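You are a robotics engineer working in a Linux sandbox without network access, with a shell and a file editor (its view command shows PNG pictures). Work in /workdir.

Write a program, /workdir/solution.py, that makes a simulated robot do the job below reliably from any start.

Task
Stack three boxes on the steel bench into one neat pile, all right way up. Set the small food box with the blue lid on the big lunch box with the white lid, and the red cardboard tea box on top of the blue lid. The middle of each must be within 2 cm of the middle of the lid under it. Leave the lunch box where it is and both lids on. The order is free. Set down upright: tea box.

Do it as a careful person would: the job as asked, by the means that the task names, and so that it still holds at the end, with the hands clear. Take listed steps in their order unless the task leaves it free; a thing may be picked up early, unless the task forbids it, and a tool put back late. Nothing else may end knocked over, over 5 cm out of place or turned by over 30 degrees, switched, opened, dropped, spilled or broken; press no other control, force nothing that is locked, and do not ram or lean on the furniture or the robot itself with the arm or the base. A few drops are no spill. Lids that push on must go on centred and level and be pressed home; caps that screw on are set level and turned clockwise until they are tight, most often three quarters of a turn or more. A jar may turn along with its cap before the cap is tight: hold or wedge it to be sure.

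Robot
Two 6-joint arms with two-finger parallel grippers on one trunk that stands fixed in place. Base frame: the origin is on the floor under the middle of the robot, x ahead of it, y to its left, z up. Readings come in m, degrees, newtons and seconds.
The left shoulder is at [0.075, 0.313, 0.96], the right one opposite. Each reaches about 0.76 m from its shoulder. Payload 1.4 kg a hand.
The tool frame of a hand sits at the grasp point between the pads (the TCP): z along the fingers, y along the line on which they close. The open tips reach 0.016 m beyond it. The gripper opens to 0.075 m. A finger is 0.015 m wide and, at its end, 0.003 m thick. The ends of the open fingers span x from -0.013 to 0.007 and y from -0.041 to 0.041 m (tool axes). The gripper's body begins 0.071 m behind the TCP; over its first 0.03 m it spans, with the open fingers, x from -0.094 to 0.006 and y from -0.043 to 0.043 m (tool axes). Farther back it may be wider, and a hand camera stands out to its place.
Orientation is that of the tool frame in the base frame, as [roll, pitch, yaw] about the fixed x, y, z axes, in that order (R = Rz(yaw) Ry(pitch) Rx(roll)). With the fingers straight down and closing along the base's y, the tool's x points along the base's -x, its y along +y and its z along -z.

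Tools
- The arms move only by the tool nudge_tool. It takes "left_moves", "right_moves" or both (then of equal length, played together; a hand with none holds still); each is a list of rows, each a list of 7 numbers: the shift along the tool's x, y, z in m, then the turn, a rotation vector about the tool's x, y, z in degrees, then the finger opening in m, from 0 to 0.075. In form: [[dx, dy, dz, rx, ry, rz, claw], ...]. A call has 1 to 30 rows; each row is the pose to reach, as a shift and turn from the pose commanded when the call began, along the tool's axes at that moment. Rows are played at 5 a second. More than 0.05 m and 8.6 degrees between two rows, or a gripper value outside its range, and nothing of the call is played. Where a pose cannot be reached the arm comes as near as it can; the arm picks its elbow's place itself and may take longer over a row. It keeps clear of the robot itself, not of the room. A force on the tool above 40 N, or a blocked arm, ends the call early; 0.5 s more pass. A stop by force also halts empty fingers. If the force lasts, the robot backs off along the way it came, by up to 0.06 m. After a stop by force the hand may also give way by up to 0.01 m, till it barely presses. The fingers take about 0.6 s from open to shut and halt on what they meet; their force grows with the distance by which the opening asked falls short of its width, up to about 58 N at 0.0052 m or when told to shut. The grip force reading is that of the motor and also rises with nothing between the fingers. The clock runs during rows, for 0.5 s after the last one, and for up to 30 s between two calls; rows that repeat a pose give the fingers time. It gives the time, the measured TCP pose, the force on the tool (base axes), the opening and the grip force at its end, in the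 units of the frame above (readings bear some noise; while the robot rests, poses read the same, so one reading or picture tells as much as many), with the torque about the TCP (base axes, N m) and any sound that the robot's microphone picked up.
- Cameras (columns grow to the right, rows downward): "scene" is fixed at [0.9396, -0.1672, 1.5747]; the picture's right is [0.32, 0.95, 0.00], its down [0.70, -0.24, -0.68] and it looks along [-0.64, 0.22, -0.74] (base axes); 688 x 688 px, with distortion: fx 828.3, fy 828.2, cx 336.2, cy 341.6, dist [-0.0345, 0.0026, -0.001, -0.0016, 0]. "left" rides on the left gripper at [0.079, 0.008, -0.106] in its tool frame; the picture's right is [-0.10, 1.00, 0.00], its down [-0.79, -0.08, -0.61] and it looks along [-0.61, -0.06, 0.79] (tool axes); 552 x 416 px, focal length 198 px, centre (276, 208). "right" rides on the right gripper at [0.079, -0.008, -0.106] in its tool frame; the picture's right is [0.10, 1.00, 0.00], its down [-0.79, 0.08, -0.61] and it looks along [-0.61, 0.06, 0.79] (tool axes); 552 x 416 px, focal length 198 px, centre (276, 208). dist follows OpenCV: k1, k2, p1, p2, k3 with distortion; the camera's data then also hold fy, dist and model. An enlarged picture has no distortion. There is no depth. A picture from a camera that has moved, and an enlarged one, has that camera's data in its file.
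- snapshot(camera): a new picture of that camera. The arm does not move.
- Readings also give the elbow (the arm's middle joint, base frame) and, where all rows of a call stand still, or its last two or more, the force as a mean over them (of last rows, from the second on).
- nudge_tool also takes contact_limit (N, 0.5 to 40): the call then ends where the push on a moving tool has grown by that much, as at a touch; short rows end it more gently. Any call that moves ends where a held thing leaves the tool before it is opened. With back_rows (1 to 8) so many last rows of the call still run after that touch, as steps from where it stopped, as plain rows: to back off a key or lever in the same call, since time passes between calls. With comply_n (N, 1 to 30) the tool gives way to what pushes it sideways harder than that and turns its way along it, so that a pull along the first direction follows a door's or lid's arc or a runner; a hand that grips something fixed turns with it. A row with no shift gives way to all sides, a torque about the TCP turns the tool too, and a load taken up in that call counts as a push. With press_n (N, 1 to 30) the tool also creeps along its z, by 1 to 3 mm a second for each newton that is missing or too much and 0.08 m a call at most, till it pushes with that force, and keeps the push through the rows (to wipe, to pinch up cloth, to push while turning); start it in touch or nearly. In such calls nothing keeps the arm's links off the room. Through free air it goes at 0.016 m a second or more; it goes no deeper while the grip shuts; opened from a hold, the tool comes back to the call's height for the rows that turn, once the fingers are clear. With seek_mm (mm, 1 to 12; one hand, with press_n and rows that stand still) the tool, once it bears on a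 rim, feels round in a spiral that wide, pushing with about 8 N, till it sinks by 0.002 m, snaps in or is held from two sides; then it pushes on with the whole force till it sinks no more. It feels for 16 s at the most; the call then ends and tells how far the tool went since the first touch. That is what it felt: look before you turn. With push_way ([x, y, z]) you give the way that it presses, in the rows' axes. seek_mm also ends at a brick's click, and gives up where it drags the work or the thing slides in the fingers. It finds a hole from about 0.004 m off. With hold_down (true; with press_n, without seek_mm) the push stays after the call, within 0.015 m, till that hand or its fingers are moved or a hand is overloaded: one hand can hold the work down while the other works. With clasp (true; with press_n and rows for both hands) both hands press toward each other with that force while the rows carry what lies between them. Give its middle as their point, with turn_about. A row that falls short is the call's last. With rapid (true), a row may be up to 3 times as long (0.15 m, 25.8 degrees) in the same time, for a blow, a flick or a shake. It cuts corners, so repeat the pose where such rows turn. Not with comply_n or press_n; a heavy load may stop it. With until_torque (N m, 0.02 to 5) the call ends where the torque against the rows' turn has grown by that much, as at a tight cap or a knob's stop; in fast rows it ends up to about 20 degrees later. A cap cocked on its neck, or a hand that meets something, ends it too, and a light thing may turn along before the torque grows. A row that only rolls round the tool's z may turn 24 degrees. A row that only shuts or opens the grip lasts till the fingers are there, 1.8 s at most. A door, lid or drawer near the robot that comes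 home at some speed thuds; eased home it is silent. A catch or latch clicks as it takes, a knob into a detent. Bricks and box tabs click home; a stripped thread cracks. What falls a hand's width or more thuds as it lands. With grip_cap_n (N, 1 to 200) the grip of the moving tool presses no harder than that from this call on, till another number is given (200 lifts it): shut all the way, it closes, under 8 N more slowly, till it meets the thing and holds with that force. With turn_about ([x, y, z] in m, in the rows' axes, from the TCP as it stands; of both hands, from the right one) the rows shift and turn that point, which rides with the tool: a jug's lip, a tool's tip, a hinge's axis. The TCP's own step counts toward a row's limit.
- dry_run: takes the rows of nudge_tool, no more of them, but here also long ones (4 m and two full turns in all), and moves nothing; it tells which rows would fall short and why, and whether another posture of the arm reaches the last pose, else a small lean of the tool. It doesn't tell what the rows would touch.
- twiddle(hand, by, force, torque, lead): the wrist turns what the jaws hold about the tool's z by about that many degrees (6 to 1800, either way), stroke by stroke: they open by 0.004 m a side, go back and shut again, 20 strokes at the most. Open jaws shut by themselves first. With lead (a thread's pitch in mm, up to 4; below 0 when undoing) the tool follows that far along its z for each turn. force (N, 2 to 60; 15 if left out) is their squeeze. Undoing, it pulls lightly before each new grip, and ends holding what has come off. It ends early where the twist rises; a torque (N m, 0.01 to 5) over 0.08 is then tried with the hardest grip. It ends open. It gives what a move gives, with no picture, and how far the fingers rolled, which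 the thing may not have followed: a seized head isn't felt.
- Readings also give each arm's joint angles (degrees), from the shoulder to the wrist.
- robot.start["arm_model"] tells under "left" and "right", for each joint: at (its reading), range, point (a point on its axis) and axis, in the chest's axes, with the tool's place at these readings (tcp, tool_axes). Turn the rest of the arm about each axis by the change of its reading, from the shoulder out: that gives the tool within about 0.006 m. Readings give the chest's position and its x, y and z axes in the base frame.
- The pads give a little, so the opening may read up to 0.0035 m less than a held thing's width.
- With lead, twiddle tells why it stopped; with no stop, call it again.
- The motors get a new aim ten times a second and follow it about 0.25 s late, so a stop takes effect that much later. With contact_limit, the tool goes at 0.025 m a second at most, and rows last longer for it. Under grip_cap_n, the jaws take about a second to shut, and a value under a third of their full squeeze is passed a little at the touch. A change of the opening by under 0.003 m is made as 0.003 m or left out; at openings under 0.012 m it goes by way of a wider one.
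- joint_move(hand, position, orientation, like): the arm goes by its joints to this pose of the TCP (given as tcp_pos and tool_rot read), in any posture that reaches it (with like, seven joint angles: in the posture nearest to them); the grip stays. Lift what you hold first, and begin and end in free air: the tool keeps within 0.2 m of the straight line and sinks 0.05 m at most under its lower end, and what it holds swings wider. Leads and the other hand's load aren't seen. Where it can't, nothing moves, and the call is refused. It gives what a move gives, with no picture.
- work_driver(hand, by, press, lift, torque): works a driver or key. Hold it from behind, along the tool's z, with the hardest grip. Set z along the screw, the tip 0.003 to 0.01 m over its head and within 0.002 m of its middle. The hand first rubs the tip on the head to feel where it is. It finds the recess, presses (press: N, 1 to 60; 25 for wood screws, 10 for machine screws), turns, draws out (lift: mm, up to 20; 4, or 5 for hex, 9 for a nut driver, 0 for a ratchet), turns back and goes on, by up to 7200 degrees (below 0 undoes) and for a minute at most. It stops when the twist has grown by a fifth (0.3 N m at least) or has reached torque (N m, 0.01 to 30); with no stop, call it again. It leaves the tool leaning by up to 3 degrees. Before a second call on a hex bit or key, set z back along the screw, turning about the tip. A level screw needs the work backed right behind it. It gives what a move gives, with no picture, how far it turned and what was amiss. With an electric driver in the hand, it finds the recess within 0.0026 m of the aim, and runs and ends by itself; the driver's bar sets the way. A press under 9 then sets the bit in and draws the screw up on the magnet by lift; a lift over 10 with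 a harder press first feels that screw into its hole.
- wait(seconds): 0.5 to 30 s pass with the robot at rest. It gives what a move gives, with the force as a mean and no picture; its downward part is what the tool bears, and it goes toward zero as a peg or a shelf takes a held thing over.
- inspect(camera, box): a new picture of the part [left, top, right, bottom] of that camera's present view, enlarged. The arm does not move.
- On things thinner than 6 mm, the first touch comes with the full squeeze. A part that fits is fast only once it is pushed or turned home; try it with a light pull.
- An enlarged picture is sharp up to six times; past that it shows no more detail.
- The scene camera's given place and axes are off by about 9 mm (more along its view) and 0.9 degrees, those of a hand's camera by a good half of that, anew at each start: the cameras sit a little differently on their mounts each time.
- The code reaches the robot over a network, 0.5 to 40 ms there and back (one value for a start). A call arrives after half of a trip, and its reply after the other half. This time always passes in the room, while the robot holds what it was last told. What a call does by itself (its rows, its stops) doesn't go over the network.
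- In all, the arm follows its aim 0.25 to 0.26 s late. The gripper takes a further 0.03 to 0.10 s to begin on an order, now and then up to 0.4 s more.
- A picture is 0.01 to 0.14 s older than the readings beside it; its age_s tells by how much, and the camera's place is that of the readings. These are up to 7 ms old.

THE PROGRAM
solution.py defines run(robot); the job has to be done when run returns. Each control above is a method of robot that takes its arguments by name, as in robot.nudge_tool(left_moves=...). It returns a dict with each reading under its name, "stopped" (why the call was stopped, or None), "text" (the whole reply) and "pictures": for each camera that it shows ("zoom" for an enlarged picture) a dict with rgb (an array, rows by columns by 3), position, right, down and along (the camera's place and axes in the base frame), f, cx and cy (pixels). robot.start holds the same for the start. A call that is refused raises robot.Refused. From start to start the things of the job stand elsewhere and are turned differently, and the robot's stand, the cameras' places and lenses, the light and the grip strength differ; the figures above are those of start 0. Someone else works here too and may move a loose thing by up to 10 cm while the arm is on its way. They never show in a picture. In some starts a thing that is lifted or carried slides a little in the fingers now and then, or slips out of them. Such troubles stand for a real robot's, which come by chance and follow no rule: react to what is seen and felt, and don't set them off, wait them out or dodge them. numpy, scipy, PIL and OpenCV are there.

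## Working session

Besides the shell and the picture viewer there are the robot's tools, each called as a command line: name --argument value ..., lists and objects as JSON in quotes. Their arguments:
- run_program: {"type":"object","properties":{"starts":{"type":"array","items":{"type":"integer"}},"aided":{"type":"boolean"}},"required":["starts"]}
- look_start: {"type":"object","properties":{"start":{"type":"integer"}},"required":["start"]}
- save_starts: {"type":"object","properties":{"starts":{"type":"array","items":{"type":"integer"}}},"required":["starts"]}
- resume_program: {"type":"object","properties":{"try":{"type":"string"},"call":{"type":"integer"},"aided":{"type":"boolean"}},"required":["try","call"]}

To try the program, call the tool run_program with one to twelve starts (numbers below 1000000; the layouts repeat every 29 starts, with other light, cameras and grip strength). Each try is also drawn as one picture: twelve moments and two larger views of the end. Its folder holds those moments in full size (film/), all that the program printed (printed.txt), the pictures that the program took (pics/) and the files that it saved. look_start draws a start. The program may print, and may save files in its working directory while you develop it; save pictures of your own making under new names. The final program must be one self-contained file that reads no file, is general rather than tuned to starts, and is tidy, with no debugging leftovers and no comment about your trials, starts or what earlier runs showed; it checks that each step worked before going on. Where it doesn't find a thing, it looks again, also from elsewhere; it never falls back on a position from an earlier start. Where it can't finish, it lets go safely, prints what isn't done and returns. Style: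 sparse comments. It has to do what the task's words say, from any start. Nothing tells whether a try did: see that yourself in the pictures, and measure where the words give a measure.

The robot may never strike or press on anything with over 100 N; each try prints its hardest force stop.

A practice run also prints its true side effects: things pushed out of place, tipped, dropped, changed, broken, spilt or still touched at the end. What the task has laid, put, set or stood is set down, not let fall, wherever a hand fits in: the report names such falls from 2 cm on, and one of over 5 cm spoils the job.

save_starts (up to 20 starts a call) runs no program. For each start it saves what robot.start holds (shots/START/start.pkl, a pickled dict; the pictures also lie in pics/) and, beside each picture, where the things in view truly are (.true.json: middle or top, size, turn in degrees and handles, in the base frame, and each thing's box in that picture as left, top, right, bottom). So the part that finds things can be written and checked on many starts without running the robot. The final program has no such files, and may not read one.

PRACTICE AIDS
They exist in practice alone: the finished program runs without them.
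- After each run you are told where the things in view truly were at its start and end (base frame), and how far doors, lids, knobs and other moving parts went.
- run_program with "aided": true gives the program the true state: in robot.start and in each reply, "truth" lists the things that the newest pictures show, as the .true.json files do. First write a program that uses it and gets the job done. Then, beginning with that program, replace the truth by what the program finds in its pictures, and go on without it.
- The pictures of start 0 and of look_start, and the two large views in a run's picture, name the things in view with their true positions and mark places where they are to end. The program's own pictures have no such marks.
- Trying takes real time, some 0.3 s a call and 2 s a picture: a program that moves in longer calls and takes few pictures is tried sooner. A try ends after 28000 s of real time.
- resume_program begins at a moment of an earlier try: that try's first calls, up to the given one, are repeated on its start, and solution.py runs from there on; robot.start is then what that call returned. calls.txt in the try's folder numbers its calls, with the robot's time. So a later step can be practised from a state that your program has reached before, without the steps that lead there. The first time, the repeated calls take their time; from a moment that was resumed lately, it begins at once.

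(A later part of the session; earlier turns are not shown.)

```bash
cd /workdir && ls && wc -l src/*.py && cat src/head.py src/vision.py
```

```text
base.py
build.sh
dev.py
exp.py
kin.py
lg
log.txt
mont.py
pics
runs
shots
show_truth.py
solution.py
src
start0
t1.py
t10.py
t11.py
t12.py
t13.py
t14.py
t2.py
t3.py
t3b.py
t4.py
t5.py
t6.py
t7.py
t8.py
t9.py
v
  197 src/arms.py
  125 src/debug.py
   65 src/head.py
  428 src/job.py
  374 src/vision.py
 1189 total
"""Stack the food box on the lunch box and the tea box on the food box."""
import copy
import itertools
from collections import namedtuple

import cv2
import numpy as np
from scipy.ndimage import gaussian_filter1d
from scipy.spatial.transform import Rotation

BENCH = 0.80
HIGH = 1.04
OPEN = 0.075
TIP = np.array([0.0, 0.0, 0.016])
UP = np.array([0.0, 0.0, 1.0])
HANDS = ("left", "right")


def turn(degrees):
    return Rotation.from_rotvec(degrees, degrees=True).as_matrix()


def rotvec(R):
    return Rotation.from_matrix(R).as_rotvec(degrees=True)


def wrap(angle, period=180.0):
    return (angle + period / 2) % period - period / 2


class Pose:
    def __init__(self, p, R=np.eye(3)):
        self.p, self.R = np.array(p, float), np.array(R, float)

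    @classmethod
    def upright(cls, x, y, z, yaw):
        return cls([x, y, z], turn([0, 0, yaw]))

    def __mul__(self, other):
        return Pose(self(other.p), self.R @ other.R)

    def __call__(self, points):
        return np.asarray(points, float) @ self.R.T + self.p

    def inv(self):
        return Pose(-self.R.T @ self.p, self.R.T)

    def shifted(self, d):
        return Pose(self.p + d, self.R)

    def turned(self, R, about):
        return Pose(about + R @ (self.p - about), R @ self.R)

    @property
    def yaw(self):
        return np.degrees(np.arctan2(self.R[1, 0], self.R[0, 0]))

    @property
    def tilt(self):
        return np.degrees(np.arccos(np.clip(self.R[2, 2], -1, 1)))


ORIGIN = Pose([0, 0, 0])


def ring(half_length, half_width, radius, z, steps=6):
    points = []
    for k, (sx, sy) in enumerate([(1, 1), (-1, 1), (-1, -1), (1, -1)]):
        for a in np.radians(90 * k + np.linspace(0, 90, steps)):
            points.append([sx * (half_length - radius) + radius * np.cos(a),
                           sy * (half_width - radius) + radius * np.sin(a), z])
    return np.array(points)


class Shape:
    """The coloured skin of a thing, lofted through rings from the bottom up."""

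    def __init__(self, colour, rings, capped=True, blind=None):
        self.colour, self.blind = colour, blind
        self.points = np.vstack(rings)
        self.half = np.abs(self.points[:, :2]).max(0)
        self.height = self.points[:, 2].max()
        n = len(rings[0])
        self.faces = [[k * n + i, k * n + (i + 1) % n, (k + 1) * n + (i + 1) % n, (k + 1) * n + i]
                      for k in range(len(rings) - 1) for i in range(n)]
        if capped:
            self.faces.append(list(range(len(self.points) - n, len(self.points))))
        corners = [self.points[f] for f in self.faces]
        self.centres = np.array([c.mean(0) for c in corners])
        self.normals = np.array([np.cross(c, np.roll(c, -1, 0)).sum(0) for c in corners])
        owner = {(a, b): k for k, f in enumerate(self.faces) for a, b in zip(f, f[1:] + f[:1])}
        self.edges = np.array([(a, b, k, owner.get((b, a), -1)) for (a, b), k in owner.items()])

    def facing(self, eye):
        return ((eye - self.centres) * self.normals).sum(1) > 0

    def outline(self, eye, spacing):
        """Points and directions along the border of the faces that are seen from eye."""
        front = np.append(self.facing(eye), False)
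        edges = self.edges[front[self.edges[:, 2]] & ~front[self.edges[:, 3]]]
        a, d = self.points[edges[:, 0]], self.points[edges[:, 1]] - self.points[edges[:, 0]]
        length = np.linalg.norm(d, axis=1)
        ends = np.cumsum(length)
        s = np.arange(spacing / 2, ends[-1] if len(ends) else 0, spacing)
        k = np.searchsorted(ends, s)
        along = d[k] / length[k, None]
        points = a[k] + along * (s - ends[k] + length[k])[:, None]
        if self.colour == "white":
            # A shaded skirt leaves the edge of the bright top as the only clear one.
            low = points[:, 2] < self.height - RIM + 1e-6
            points, along = np.vstack([points, points[low] + UP * (RIM - 0.003)]), np.vstack([along, along[low]])
        shown = ~self.blind(*np.abs(points.T))
        return points[shown], along[shown]


def lid(colour, length, width, top, tab):
    a, b, r = length / 2, width / 2, CORNER
    rings = [ring(a - inset, b - inset, r - inset, top - depth)
             for inset, depth in [(0, RIM), (0, 0.004), (0.001, 0.0012), (0.004, 0)]]
    return Shape(colour, rings, blind=lambda x, y, z: (y < tab) & (x > a - 0.01) & (z < top - 0.012))


def finger(side, opening):
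    rings = []
    for z, back, thick in [(-0.070, -0.094, 0.023), (-0.055, -0.094, 0.023), (-0.037, -0.052, 0.016),
                           (-0.012, -0.030, 0.007), (0.016, -0.006, 0.003)]:
        lo, hi = sorted([side * opening / 2, side * (opening / 2 + thick)])
        rings.append(np.array([[0.006, hi, z], [back, hi, z], [back, lo, z], [0.006, lo, z]]))
    return Shape("dark", rings, blind=lambda x, y, z: z > 0.03)


def block(*spans):
    return np.array(list(itertools.product(*spans)))


def hand_parts(opening):
    """Corner points of convex pieces that make up a hand, in its tool frame."""
    parts = [finger(side, opening).points[k:k + 8] for side in (-1, 1) for k in range(0, 16, 4)]
    return parts + [block((-0.094, 0.007), (-0.052, 0.052), (-0.090, -0.060)),
                    block((-0.075, -0.012), (-0.030, 0.030), (-0.180, -0.090))]


CORNER, RIM, RECESS = 0.029, 0.017, 0.004
SHAPES = {
    "lunch box": lid("white", 0.200, 0.135, 0.070, tab=0.040),
    "food box": lid("blue", 0.170, 0.098, 0.068, tab=0.034),
    "tea box": Shape("red", [ring(0.0685, 0.031, 0.002, 0.001, 2), ring(0.0675, 0.029, 0.002, 0.051, 2),
                             ring(0.067, 0.024, 0.002, 0.077, 2)], capped=False,
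                     blind=lambda x, y, z: (x > 0.06) & (y < 0.028) & (z < 0.01)),
}
LUNCH, FOOD, TEA = SHAPES
CAMERA = block((0.070, 0.102), (-0.022, 0.022), (-0.135, -0.103))
FIXED = [1e-6] * 6
WIDE, FINE = (0.012, 0.008, 0.005, 0.003, 0.002, 0.002), (0.004, 0.003, 0.002, 0.002)
ON_PLANE = [0.03, 0.03, 1e-6, 1e-6, 1e-6, 8]


def ramp(v, lo, hi):
    return np.clip((v - lo) / (hi - lo), 0, 1)


def likeness(colour, rgb):
    r, g, b = rgb[..., 0], rgb[..., 1], rgb[..., 2]
    if colour == "blue":
        return ramp((b - r) / (b + r + 20), -0.03, 0.10) * ramp((b - g) / (b + g + 20), -0.02, 0.015)
    if colour == "red":
        return ramp((r - g) / (r + g + 15), 0.15, 0.40) * ramp((g - b) / (r + 15), 0.20, 0.10)
    if colour == "white":
        return ramp(g, 60, 190) * ramp((rgb.max(-1) - rgb.min(-1)) / (g + 20), 0.34, 0.20)
    return ramp(rgb.mean(-1), 150, 20)


class View:
    """A picture with the pose of its camera (x right, y down, z along the view)."""

    def __init__(self, picture):
        self.rgb = np.asarray(picture["rgb"], np.float32)
        self.f = np.array([picture["f"], picture.get("fy", picture["f"])], float)
        self.centre = np.array([picture["cx"], picture["cy"]], float) - 0.5
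        self.dist = picture.get("dist")
        axes = np.column_stack([picture["right"], picture["down"], picture["along"]])
        self.pose = Pose(picture["position"], Rotation.from_matrix(axes).as_matrix())
        self.slack, self.pivot = FIXED, None
        self.free = np.ones(self.rgb.shape[:2], np.float32)

    def camera(self):
        return Body(self.pose, self.slack, pivot=self.pivot)

    def project(self, points, pose=None):
        d = (pose or self.pose).inv()(points)
        uv = d[..., :2] / np.maximum(d[..., 2:], 1e-3)
        if self.dist is not None:
            k1, k2, p1, p2, _ = self.dist
            x, y = np.clip(uv[..., 0], -1, 1), np.clip(uv[..., 1], -1, 1)
            r2 = x * x + y * y
            k = k1 * r2 + k2 * r2 * r2
            uv = uv + np.stack([x * k + 2 * p1 * x * y + p2 * (r2 + 2 * x * x),
                                y * k + p1 * (r2 + 2 * y * y) + 2 * p2 * x * y], -1)
        return np.clip(uv * self.f + self.centre, -2e4, 2e4)

    def on_plane(self, pixel, z):
        ray = self.pose.R @ np.append((pixel - self.centre) / self.f, 1.0)
        return self.pose.p + ray * (z - self.pose.p[2]) / min(ray[2], -1e-3)

    def sample(self, image, pixels):
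        pixels = pixels.astype(np.float32)
        return cv2.remap(image, pixels[..., 0], pixels[..., 1], cv2.INTER_LINEAR)

    def without(self, hulls):
        view = copy.copy(self)
        view.free = self.free.copy()
        for points in hulls:
            view.hide(points)
        return view

    def hide(self, points, margin=2):
        points = points[self.pose.inv()(points)[:, 2] > 0.01]
        if len(points) > 2:
            hull = cv2.convexHull(self.project(points).astype(np.int32))
            cv2.fillConvexPoly(self.free, hull, 0.0)
            cv2.polylines(self.free, [hull], True, 0.0, 2 * margin + 1)

    def silhouette(self, shape, pose, camera=None):
        """The shape's pixels, at half the picture's size."""
        camera = camera or self.pose
        mask = np.zeros(self.free[::2, ::2].shape, np.uint8)
        if camera.inv()(pose(shape.points))[:, 2].min() < 0.02:
            return mask
        pixels = np.round(self.project(pose(shape.points), camera) * 4).astype(np.int32)
        for k in np.flatnonzero(shape.facing(pose.inv()(camera.p))):
            cv2.fillConvexPoly(mask, pixels[shape.faces[k]], 1, shift=3)
        return mask


def find_edges(view, camera, shape, pose, reach):
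    """For points on the outline: the way to the colour's edge in m, and its gradient."""
    local, along = shape.outline(pose.inv()(camera.p), 0.003)
    points = pose(local)
    if len(points) == 0:
        return points, points, np.zeros(0), np.zeros(0), np.zeros(0)
    pixels = view.project(points, camera)
    slopes = np.stack([view.project(points + 1e-4 * e, camera) - pixels for e in np.eye(3)], -1) / 1e-4
    tangent = np.einsum("nij,nj->ni", slopes, along @ pose.R.T)
    length = np.linalg.norm(tangent, axis=1) + 1e-9
    tangent /= length[:, None]
    normal = np.column_stack([-tangent[:, 1], tangent[:, 0]])
    gradient = np.einsum("ni,nij->nj", normal, slopes)
    scale = np.linalg.norm(gradient, axis=1) + 1e-9
    pitch = np.clip(0.0005 * scale, 0.5, 1.5)
    half = int(np.clip(reach * np.median(scale / pitch), 3, 60))
    steps = np.arange(-half - 5, half + 6)
    line = pixels[:, None] + (steps[None] * pitch[:, None])[..., None] * normal[:, None]
    rgb = sum(view.sample(view.rgb, line + k * (pitch[:, None] * tangent)[:, None]) for k in (-3, -1.5, 0, 1.5, 3)) / 5
    free = view.sample(view.free, line) > 0.99
    like = likeness(shape.colour, rgb)
    change = np.linalg.norm(gaussian_filter1d(rgb, 1.0, axis=1, order=1), axis=2)
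    i = np.arange(5, len(steps) - 5)
    inside = (like[:, i - 3] + like[:, i - 5]) / 2
    drop = inside - (like[:, i + 3] + like[:, i + 5]) / 2
    strength = change[:, i] ** 2 / (change[:, i] ** 2 + 20)
    score = strength * inside * (0.5 + 0.5 * np.clip(3 * drop, -1, 1) if shape.colour == "white" else drop)
    score *= (change[:, i] >= change[:, i - 1]) & (change[:, i] >= change[:, i + 1])
    score *= free[:, i - 5] & free[:, i] & free[:, i + 5]
    best = (score * (1 - 0.5 * (steps[i] / half) ** 2)).argmax(1)
    rows, j = np.arange(len(best)), best + 5
    lo, mid, hi = change[rows, j - 1], change[rows, j], change[rows, j + 1]
    offset = (steps[j] + np.clip(0.5 * (lo - hi) / np.minimum(lo - 2 * mid + hi, -1e-6), -0.5, 0.5)) * pitch
    seen = free[:, half + 5] * np.clip(length / scale, 0, 1)
    return points, gradient / scale[:, None], offset / scale, ramp(score[rows, best], 0.04, 0.22) * seen, seen


class Body:
    """A pose that a fit may adjust, about a pivot and within a slack in x, y, z (m) and about them (degrees).

    Pose, pivot, slack and the likeliest pose are given in the frame of the body that carries this one.
    """

    def __init__(self, pose, slack=FIXED, carrier=None, pivot=None, likeliest=None):
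        self.local, self.carrier, self.likeliest = pose, carrier, likeliest or pose
        self.slack = np.array(slack) * np.repeat([1, np.pi / 180], 3)
        self.pivot = np.zeros(3) if pivot is None else self.likeliest.inv()(pivot)
        self.chain = [self] + (carrier.chain if carrier else [])

    @property
    def frame(self):
        return self.carrier.pose if self.carrier else ORIGIN

    @property
    def pose(self):
        return self.frame * self.local

    def strain(self):
        shift = self.local(self.pivot) - self.likeliest(self.pivot)
        return np.append(shift, np.radians(rotvec(self.local.R @ self.likeliest.R.T))) / self.slack

    def sway(self, points, ways):
        """How far points that ride on this body go along their ways for each slack's worth of change."""
        R = self.frame.R
        return np.hstack([ways @ R, np.cross(points - self.pose(self.pivot), ways) @ R]) * self.slack

    def adjust(self, step):
        step = step * self.slack
        self.local = self.local.turned(turn(np.degrees(step[3:])), self.local(self.pivot)).shifted(step[:3])


def fit(sights, reaches=WIDE):
    """Adjust cameras and things to the pictures' edges; a sight is (view, camera, shape, thing).

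    Returns, for each sight, how many points of the outline met an edge and how many were in view.
    """
    bodies = list(dict.fromkeys(body for _, camera, _, thing in sights for body in camera.chain + thing.chain))
    for reach in reaches:
        rows, gaps, weights, spans = [], [], [], []
        for view, camera, shape, thing in sights:
            points, ways, gap, weight, seen = find_edges(view, camera.pose, shape, thing.pose, reach)
            rows.append(np.hstack([((b in thing.chain) - (b in camera.chain)) * b.sway(points, ways) for b in bodies]))
            gaps.append(gap), weights.append(weight), spans.append(seen)
        J, gap, weight = np.vstack(rows), np.concatenate(gaps), np.concatenate(weights)
        strain = np.concatenate([body.strain() for body in bodies])
        step = np.zeros(len(strain))
        for tolerance in reach * np.array([1.0, 0.6, 0.4, 0.3, 0.25, 0.25]):
            w = weight / (1 + ((gap - J @ step) / tolerance) ** 2) ** 2 / max(0.0015, reach / 3) ** 2
            step = np.linalg.solve(J.T @ (J * w[:, None]) + np.eye(len(step)), J.T @ (w * gap) - strain)
        for body, part in zip(bodies, step.reshape(-1, 6)):
            body.adjust(part)
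    return np.array([[w @ np.exp(-(g / 0.003) ** 4), s.sum()] for g, w, s in zip(gaps, weights, spans)])


def support(counts):
    met, seen = np.reshape(counts, (-1, 2)).sum(0)
    return met / (seen + 15)


def find_lid(view, shape, base, near=None, count=3):
    """Rough upright poses of a lid, best first, from a top view of the picture."""
    cell = 0.003
    xs, ys = np.arange(0.18, 0.82, cell), np.arange(-0.70, 0.60, cell)
    if near is not None:
        xs, ys = (np.arange(c - 0.3, c + 0.3, cell) for c in near[:2])
    grid = np.stack([*np.meshgrid(xs, ys), np.full((len(ys), len(xs)), base + shape.height - 0.004)], -1)
    pixels = view.project(grid)
    rgb = view.sample(cv2.GaussianBlur(view.rgb, (0, 0), 1.0), pixels)
    free = cv2.erode((view.sample(view.free, pixels) > 0.99).astype(np.float32), np.ones((3, 3)))
    like = likeness(shape.colour, rgb)
    gx, gy = (cv2.Sobel(rgb, cv2.CV_32F, dx, 1 - dx) / 8 for dx in (1, 0))
    size = np.sqrt((gx * gx + gy * gy).sum(2))
    edge = size / (size + 6) * free
    cos2, sin2 = (gx * gx - gy * gy).sum(2) / (size ** 2 + 1), (2 * gx * gy).sum(2) / (size ** 2 + 1)
    plain = ramp(like, 0.1, 0.6 if shape.colour == 'blue' else 1.0) * (1 - ramp(size, 10, 30)) * free
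    n = int((np.hypot(*shape.half) + 0.015) / cell)
    u, v = np.meshgrid(*[np.arange(-n, n + 1) * cell] * 2)

    def mean(image, kernel):
        return cv2.filter2D(image, -1, (kernel / np.abs(kernel).sum()).astype(np.float32),
                            borderType=cv2.BORDER_CONSTANT)

    best, best_yaw = np.zeros_like(like), np.zeros_like(like)
    for yaw in range(0, 180, 6):
        d = outline_distance(np.stack([u, v], -1) @ turn([0, 0, yaw])[:2, :2], shape.half, CORNER)
        rim, core = np.exp(-(d / 0.004) ** 2), 1.0 * (d < -0.006)
        way = 2 * np.arctan2(*np.gradient(d))
        shown = mean(free, core)
        filled = mean(plain, core) / (shown + 0.05)
        border = mean(edge * cos2, rim * np.cos(way)) * np.abs(rim * np.cos(way)).sum() / rim.sum()
        border += mean(edge * sin2, rim * np.sin(way)) * np.abs(rim * np.sin(way)).sum() / rim.sum()
        score = filled ** 2 * np.maximum(border, 0) / (mean(free, rim) + 0.25) * (shown > 0.2)
        best_yaw[score > best] = yaw
        best = np.maximum(best, score)
    if near is not None:
        best *= np.linalg.norm(grid[..., :2] - near[:2], axis=-1) < 0.18
    found, least = [], max(0.02, 0.65 * best.max())
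    for _ in range(count):
        i, j = np.unravel_index(best.argmax(), best.shape)
        if best[i, j] > least:
            found.append(Pose.upright(xs[j], ys[i], base, best_yaw[i, j]))
        cv2.circle(best, (int(j), int(i)), 10, 0, -1)
    return found


def outline_distance(xy, half, radius):
    q = np.abs(xy) - (np.asarray(half) - radius)
    return np.linalg.norm(np.maximum(q, 0), axis=-1) + np.minimum(q.max(-1), 0) - radius


def find_tea(view, base):
    """Rough upright poses of the tea box at the largest red patches."""
    red = cv2.morphologyEx((likeness("red", view.rgb) * view.free > 0.6).astype(np.uint8),
                           cv2.MORPH_CLOSE, np.ones((5, 5), np.uint8))
    _, _, stats, centres = cv2.connectedComponentsWithStats(red)
    areas, found = stats[1:, cv2.CC_STAT_AREA], []
    for k in [k for k in np.argsort(-areas)[:3] if areas[k] > max(60, areas.max() / 5)]:
        x, y, _ = view.on_plane(centres[k + 1], base + 0.045)
        if 0.15 < x < 0.85 and abs(y) < 0.75:
            found += [pose for yaw in range(0, 180, 15) for pose in around(Pose.upright(x, y, base, yaw), 0.06, 0.015)]
    return found


def around(pose, reach, step, angles=(0,)):
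    steps = np.arange(-round(reach / step), round(reach / step) + 1) * step
    return [Pose(pose.p + [dx, dy, 0], turn([0, 0, angle]) @ pose.R)
            for dx in steps for dy in steps for angle in angles if np.hypot(dx, dy) <= reach + 1e-6]


def shortlist(views, shape, poses, count):
    """The poses whose silhouettes stand out best from their surroundings in the shape's colour."""
    scores = np.zeros(len(poses))
    for view in views:
        like, free = likeness(shape.colour, view.rgb[::2, ::2]), view.free[::2, ::2]
        for k, pose in enumerate(poses):
            inside = view.silhouette(shape, pose)
            x, y, w, h = cv2.boundingRect(inside)
            window = np.s_[max(y - 6, 0):y + h + 6, max(x - 6, 0):x + w + 6]
            inside = inside[window]
            outside = (cv2.dilate(inside, np.ones((11, 11), np.uint8)) - inside) * free[window]
            inside = inside * free[window]
            scores[k] += (like[window] * inside).sum() / (inside.sum() + 50)
            scores[k] -= (like[window] * outside).sum() / (outside.sum() + 1)
    return [poses[k] for k in np.argsort(-scores)[:count]]


Match = namedtuple("Match", "quality pose cameras", defaults=(0.0, None, None))


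def better(favoured, other, margin=1.0):
    return other if other.quality > margin * favoured.quality else favoured


def match(views, shape, poses, reaches=WIDE):
    """The best fit of a standing thing from several first guesses."""
    likes = [ramp(likeness(shape.colour, view.rgb[::2, ::2]), 0.1, 0.5) for view in views]
    best = Match()
    for guess in poses:
        cameras, thing = [view.camera() for view in views], Body(guess, ON_PLANE)
        counts = fit([(view, camera, shape, thing) for view, camera in zip(views, cameras)], reaches)
        insides = [view.silhouette(shape, thing.pose, camera.pose) * view.free[::2, ::2]
                   for view, camera in zip(views, cameras)]
        filled = sum((like * inside).sum() for like, inside in zip(likes, insides)) / (sum(map(np.sum, insides)) + 30)
        best = better(best, Match(support(counts) * ramp(filled, 0.2, 0.6), thing.pose, [c.pose for c in cameras]))
    return best
```

```bash
cd /workdir && cat src/arms.py
```

```text
class Trouble(Exception):
    pass


class Arm:
    """One arm: its kinematics, the pose it is told (aim), the pose it reads and the pose it is seen to have."""

    JOINTS = [0, 1, 3, 4, 5, 6]

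    def __init__(self, robot, hand):
        self.robot, self.hand, self.side = robot, hand, 1 if hand == "left" else -1
        start = robot.start
        model = start["arm_model"][hand]
        chest = Pose(start["chest position"], np.transpose(start["chest axes"]))
        self.zero, self.range, points, axes = (np.array(model[k])[self.JOINTS] for k in ("at", "range", "point", "axis"))
        self.range = self.range + [2, -2]
        self.range[2, 0] = 25
        self.points, self.axes = chest(points), axes @ chest.R.T
        self.tool = chest * Pose(model["tcp"], Rotation.from_matrix(np.transpose(model["tool_axes"])).as_matrix())
        self.note(start)
        self.aim, self.claw = self.read, min(self.width, OPEN)
        self.offset, self.twist = np.zeros(3), np.eye(3)
        self.mount = self.given_mount = self.read.inv() * View(start["pictures"][hand]).pose
        self.parked = False

    def note(self, reply):
        rpy = reply[self.hand + "_tool_rot"]
        self.read = Pose(reply[self.hand + "_tcp_pos"], Rotation.from_euler("xyz", rpy, degrees=True).as_matrix())
        self.width = reply[self.hand + "_width"]
        self.angles = np.array(reply[self.hand + "_joint angles"])[self.JOINTS]

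    @property
    def pose(self):
        return Pose(self.read.p + self.offset, self.read.R @ self.twist)

    @pose.setter
    def pose(self, seen):
        self.offset, self.twist = seen.p - self.read.p, self.read.R.T @ seen.R

    def reading(self, pose):
        """What the motors read with the tool truly at this pose."""
        return Pose(pose.p - self.offset, pose.R @ self.twist.T)

    def forward(self, angles):
        chain, points, axes = ORIGIN, [], []
        for point, axis, R in zip(self.points, self.axes, turn(self.axes * (angles - self.zero)[:, None])):
            points.append(chain(point)), axes.append(chain.R @ axis)
            chain = chain * Pose(point - R @ point, R)
        return chain * self.tool, np.array(points), np.array(axes)

    def solve(self, pose):
        """Joint angles that bring the tool to a pose, or None."""
        goal = self.reading(pose)
        heading = -np.degrees(np.arctan2(*(goal.p - self.points[0])[1::-1]))
        angles = np.array([heading, 20, 110, 0, 90, 0], float)
        for _ in range(40):
            tool, points, axes = self.forward(angles)
            miss = np.concatenate([goal.p - tool.p, 0.2 * np.radians(rotvec(goal.R @ tool.R.T))])
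            if np.linalg.norm(miss) < 0.001:
                return angles
            J = np.vstack([np.cross(axes, tool.p - points).T, 0.2 * axes.T])
            step = np.degrees(np.linalg.solve(J.T @ J + 1e-4 * np.eye(6), J.T @ miss))
            angles = np.clip(angles + step * min(1, 25 / np.abs(step).max()), *self.range.T)
        return None

    def reaches(self, *poses):
        return all(self.solve(pose) is not None for pose in poses)

    def easier(self, pose):
        """The sense of a turn about the vertical that points the fingers more nearly away from the shoulder."""
        return np.sign(np.cross(pose.R[:, 2], pose.p - self.points[0])[2])

    def eased(self, pose):
        """This pose or, if it is out of reach, one turned a little to an easier heading."""
        turned = (pose.turned(turn(UP * angle * self.easier(pose)), pose.p) for angle in range(0, 61, 6))
        return next((other for other in turned if self.reaches(other)), pose)

    def move(self, aim, claw=None, speed=0.1, rest=1, **options):
        """Take the aim along a straight line, gently at both ends."""
        change = self.aim.inv() * aim
        claw = self.claw if claw is None else claw
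        twist = rotvec(change.R)
        rows = int(np.ceil(max(np.linalg.norm(change.p) / (0.2 * speed), np.linalg.norm(twist) / 5, 1)))
        if rows + rest > 30:
            self.move(self.aim * Pose(change.p / 2, turn(twist / 2)), claw, speed, rest, **options)
            return self.move(aim, claw, speed, rest, **options)
        shares = [(1 - np.cos(np.pi * min(k / rows, 1))) / 2 for k in range(1, rows + rest + 1)]
        moves = [[*map(float, change.p * s), *map(float, twist * s), float(self.claw + (claw - self.claw) * s)]
                 for s in shares]
        reply = self.robot.nudge_tool(**{self.hand + "_moves": moves}, **options)
        self.note(reply)
        self.aim, self.claw, self.parked = aim, claw, False
        if reply["stopped"] or np.linalg.norm(aim.p - self.read.p) > 0.045:
            self.aim = self.read
            raise Trouble(f"the {self.hand} arm was stopped ({reply['stopped'] or 'it fell short'})")

    def shift(self, d, **options):
        self.move(self.aim.shifted(d), **options)

    def go(self, pose, tolerance=0.004, **options):
        """Move straight to a pose, then make up for the distance by which the soft joints trail."""
        goal = self.reading(pose)
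        way, lag = goal.p - self.read.p, self.aim.p - self.read.p
        lag[2] = lag[2] if abs(way[2]) < 0.002 or way[2] * lag[2] > 0 else 0.004 * np.sign(way[2])
        self.move(goal.shifted(np.clip(lag, [-0.003, -0.003, -0.018], [0.003, 0.003, 0.018])), **options)
        for _ in range(4):
            miss = goal.p - self.read.p
            if np.linalg.norm(miss) < tolerance:
                break
            lag = np.clip(self.aim.p + miss - goal.p, -0.025, 0.025)
            self.move(goal.shifted(lag), speed=0.04)

    def lower(self, z):
        """Sink in small steps toward a height at which something should bear the hand, till it stops following."""
        stalls = 0
        while self.pose.p[2] > z - 0.008 and stalls < 2:
            before = self.pose.p[2]
            self.shift(-UP * np.clip(before - z - 0.006, 0.004, 0.02), speed=0.02)
            stalled = before - self.pose.p[2] < 0.0015
            stalls += stalled * (1 if before < z + 0.012 else 0.3)

    def rise(self, z):
        if self.read.p[2] < z - 0.02:
            self.move(self.read.shifted(UP * (z - self.read.p[2])))

    def swing(self, pose):
        """Go by the joints, through free air."""
        goal, angles = self.reading(pose), self.solve(pose)
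        if angles is None:
            raise Trouble(f"the {self.hand} arm can't reach")
        try:
            reply = self.robot.joint_move(
                hand=self.hand, position=goal.p.tolist(), like=np.insert(angles, 2, 0).tolist(),
                orientation=Rotation.from_matrix(goal.R).as_euler("xyz", degrees=True).tolist())
        except self.robot.Refused as refusal:
            raise Trouble(f"the {self.hand} arm can't go there ({refusal})") from None
        self.note(reply)
        self.aim, self.parked = goal, False
        if reply["stopped"]:
            self.aim = self.read
            raise Trouble(f"the {self.hand} arm was stopped ({reply['stopped']})")

    def park(self):
        if not self.parked:
            self.rise(HIGH)
            self.offset[2] = 0
            self.swing(pointing([0.20, 0.52 * self.side, HIGH], 60 * self.side, 12))
            self.parked = True

    def outlook(self, point, swerve=0):
        """A pose from which the camera looks down at a point from the shoulder's side."""
        heading = np.degrees(np.arctan2(*(point - self.points[0])[1::-1])) + swerve * self.side
        return pointing([*(point - turn(UP * heading) @ [0.16, 0, 0])[:2], BENCH + 0.32], heading, 44)

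    def view(self):
        view = View(self.robot.snapshot(camera=self.hand)["pictures"][self.hand])
        self.read = view.pose * self.given_mount.inv()
        view.pose, view.pivot = self.pose * self.mount, self.pose.p
        return view

    def hulls(self):
        return [self.pose(part) for part in hand_parts(self.width)]

    def links(self):
        joints, cube = self.forward(self.angles)[1][1:] + self.offset, block(*[(-0.04, 0.04)] * 3)
        return [np.vstack([a + cube, b + cube]) for a, b in zip(joints, joints[1:])]

    def calibrate(self):
        """Find where the camera sits on the hand from the outline of the open fingers, against changing backgrounds."""
        brightest = 0
        for k, (x, y) in enumerate([(0.28, 0.20), (0.36, 0.16), (0.32, 0.28), (0.30, 0.10)]):
            self.swing(pointing([x, y * self.side, HIGH], -15 * self.side, 10))
            view, camera = self.view(), Body(self.given_mount, [0.005] * 3 + [0.6] * 3)
            brightest = view.rgb = np.maximum(brightest, view.rgb)
            counts = fit([(view, camera, finger(side, self.width), Body(ORIGIN)) for side in (-1, 1)])
            if k and min(map(support, counts)) > 0.4:
                self.mount = camera.pose
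                return


def pointing(position, heading, lean, roll=0):
    """A tool pose whose fingers lean from straight down toward a heading, with the camera beneath them."""
    return Pose(position, turn([0, 0, heading]) @ turn([0, -lean, 0]) @ np.diag([-1.0, 1, -1]) @ turn([0, 0, roll]))


def clearance(tool, opening, things):
    """The least distance of a hand from the bench and from the given things."""
    points = tool([a + (b - a) * s for part in hand_parts(opening) + [CAMERA]
                   for a, b in itertools.combinations(part, 2) for s in (0, 0.33, 0.67, 1)])
    least = points[:, 2].min() - BENCH
    for name, pose in things.items():
        local = pose.inv()(points)
        beside = outline_distance(local[:, :2], SHAPES[name].half + 0.002, 0.003 if name == TEA else CORNER)
        least = min(least, np.maximum(beside, local[:, 2] - SHAPES[name].height).min())
    return least
```

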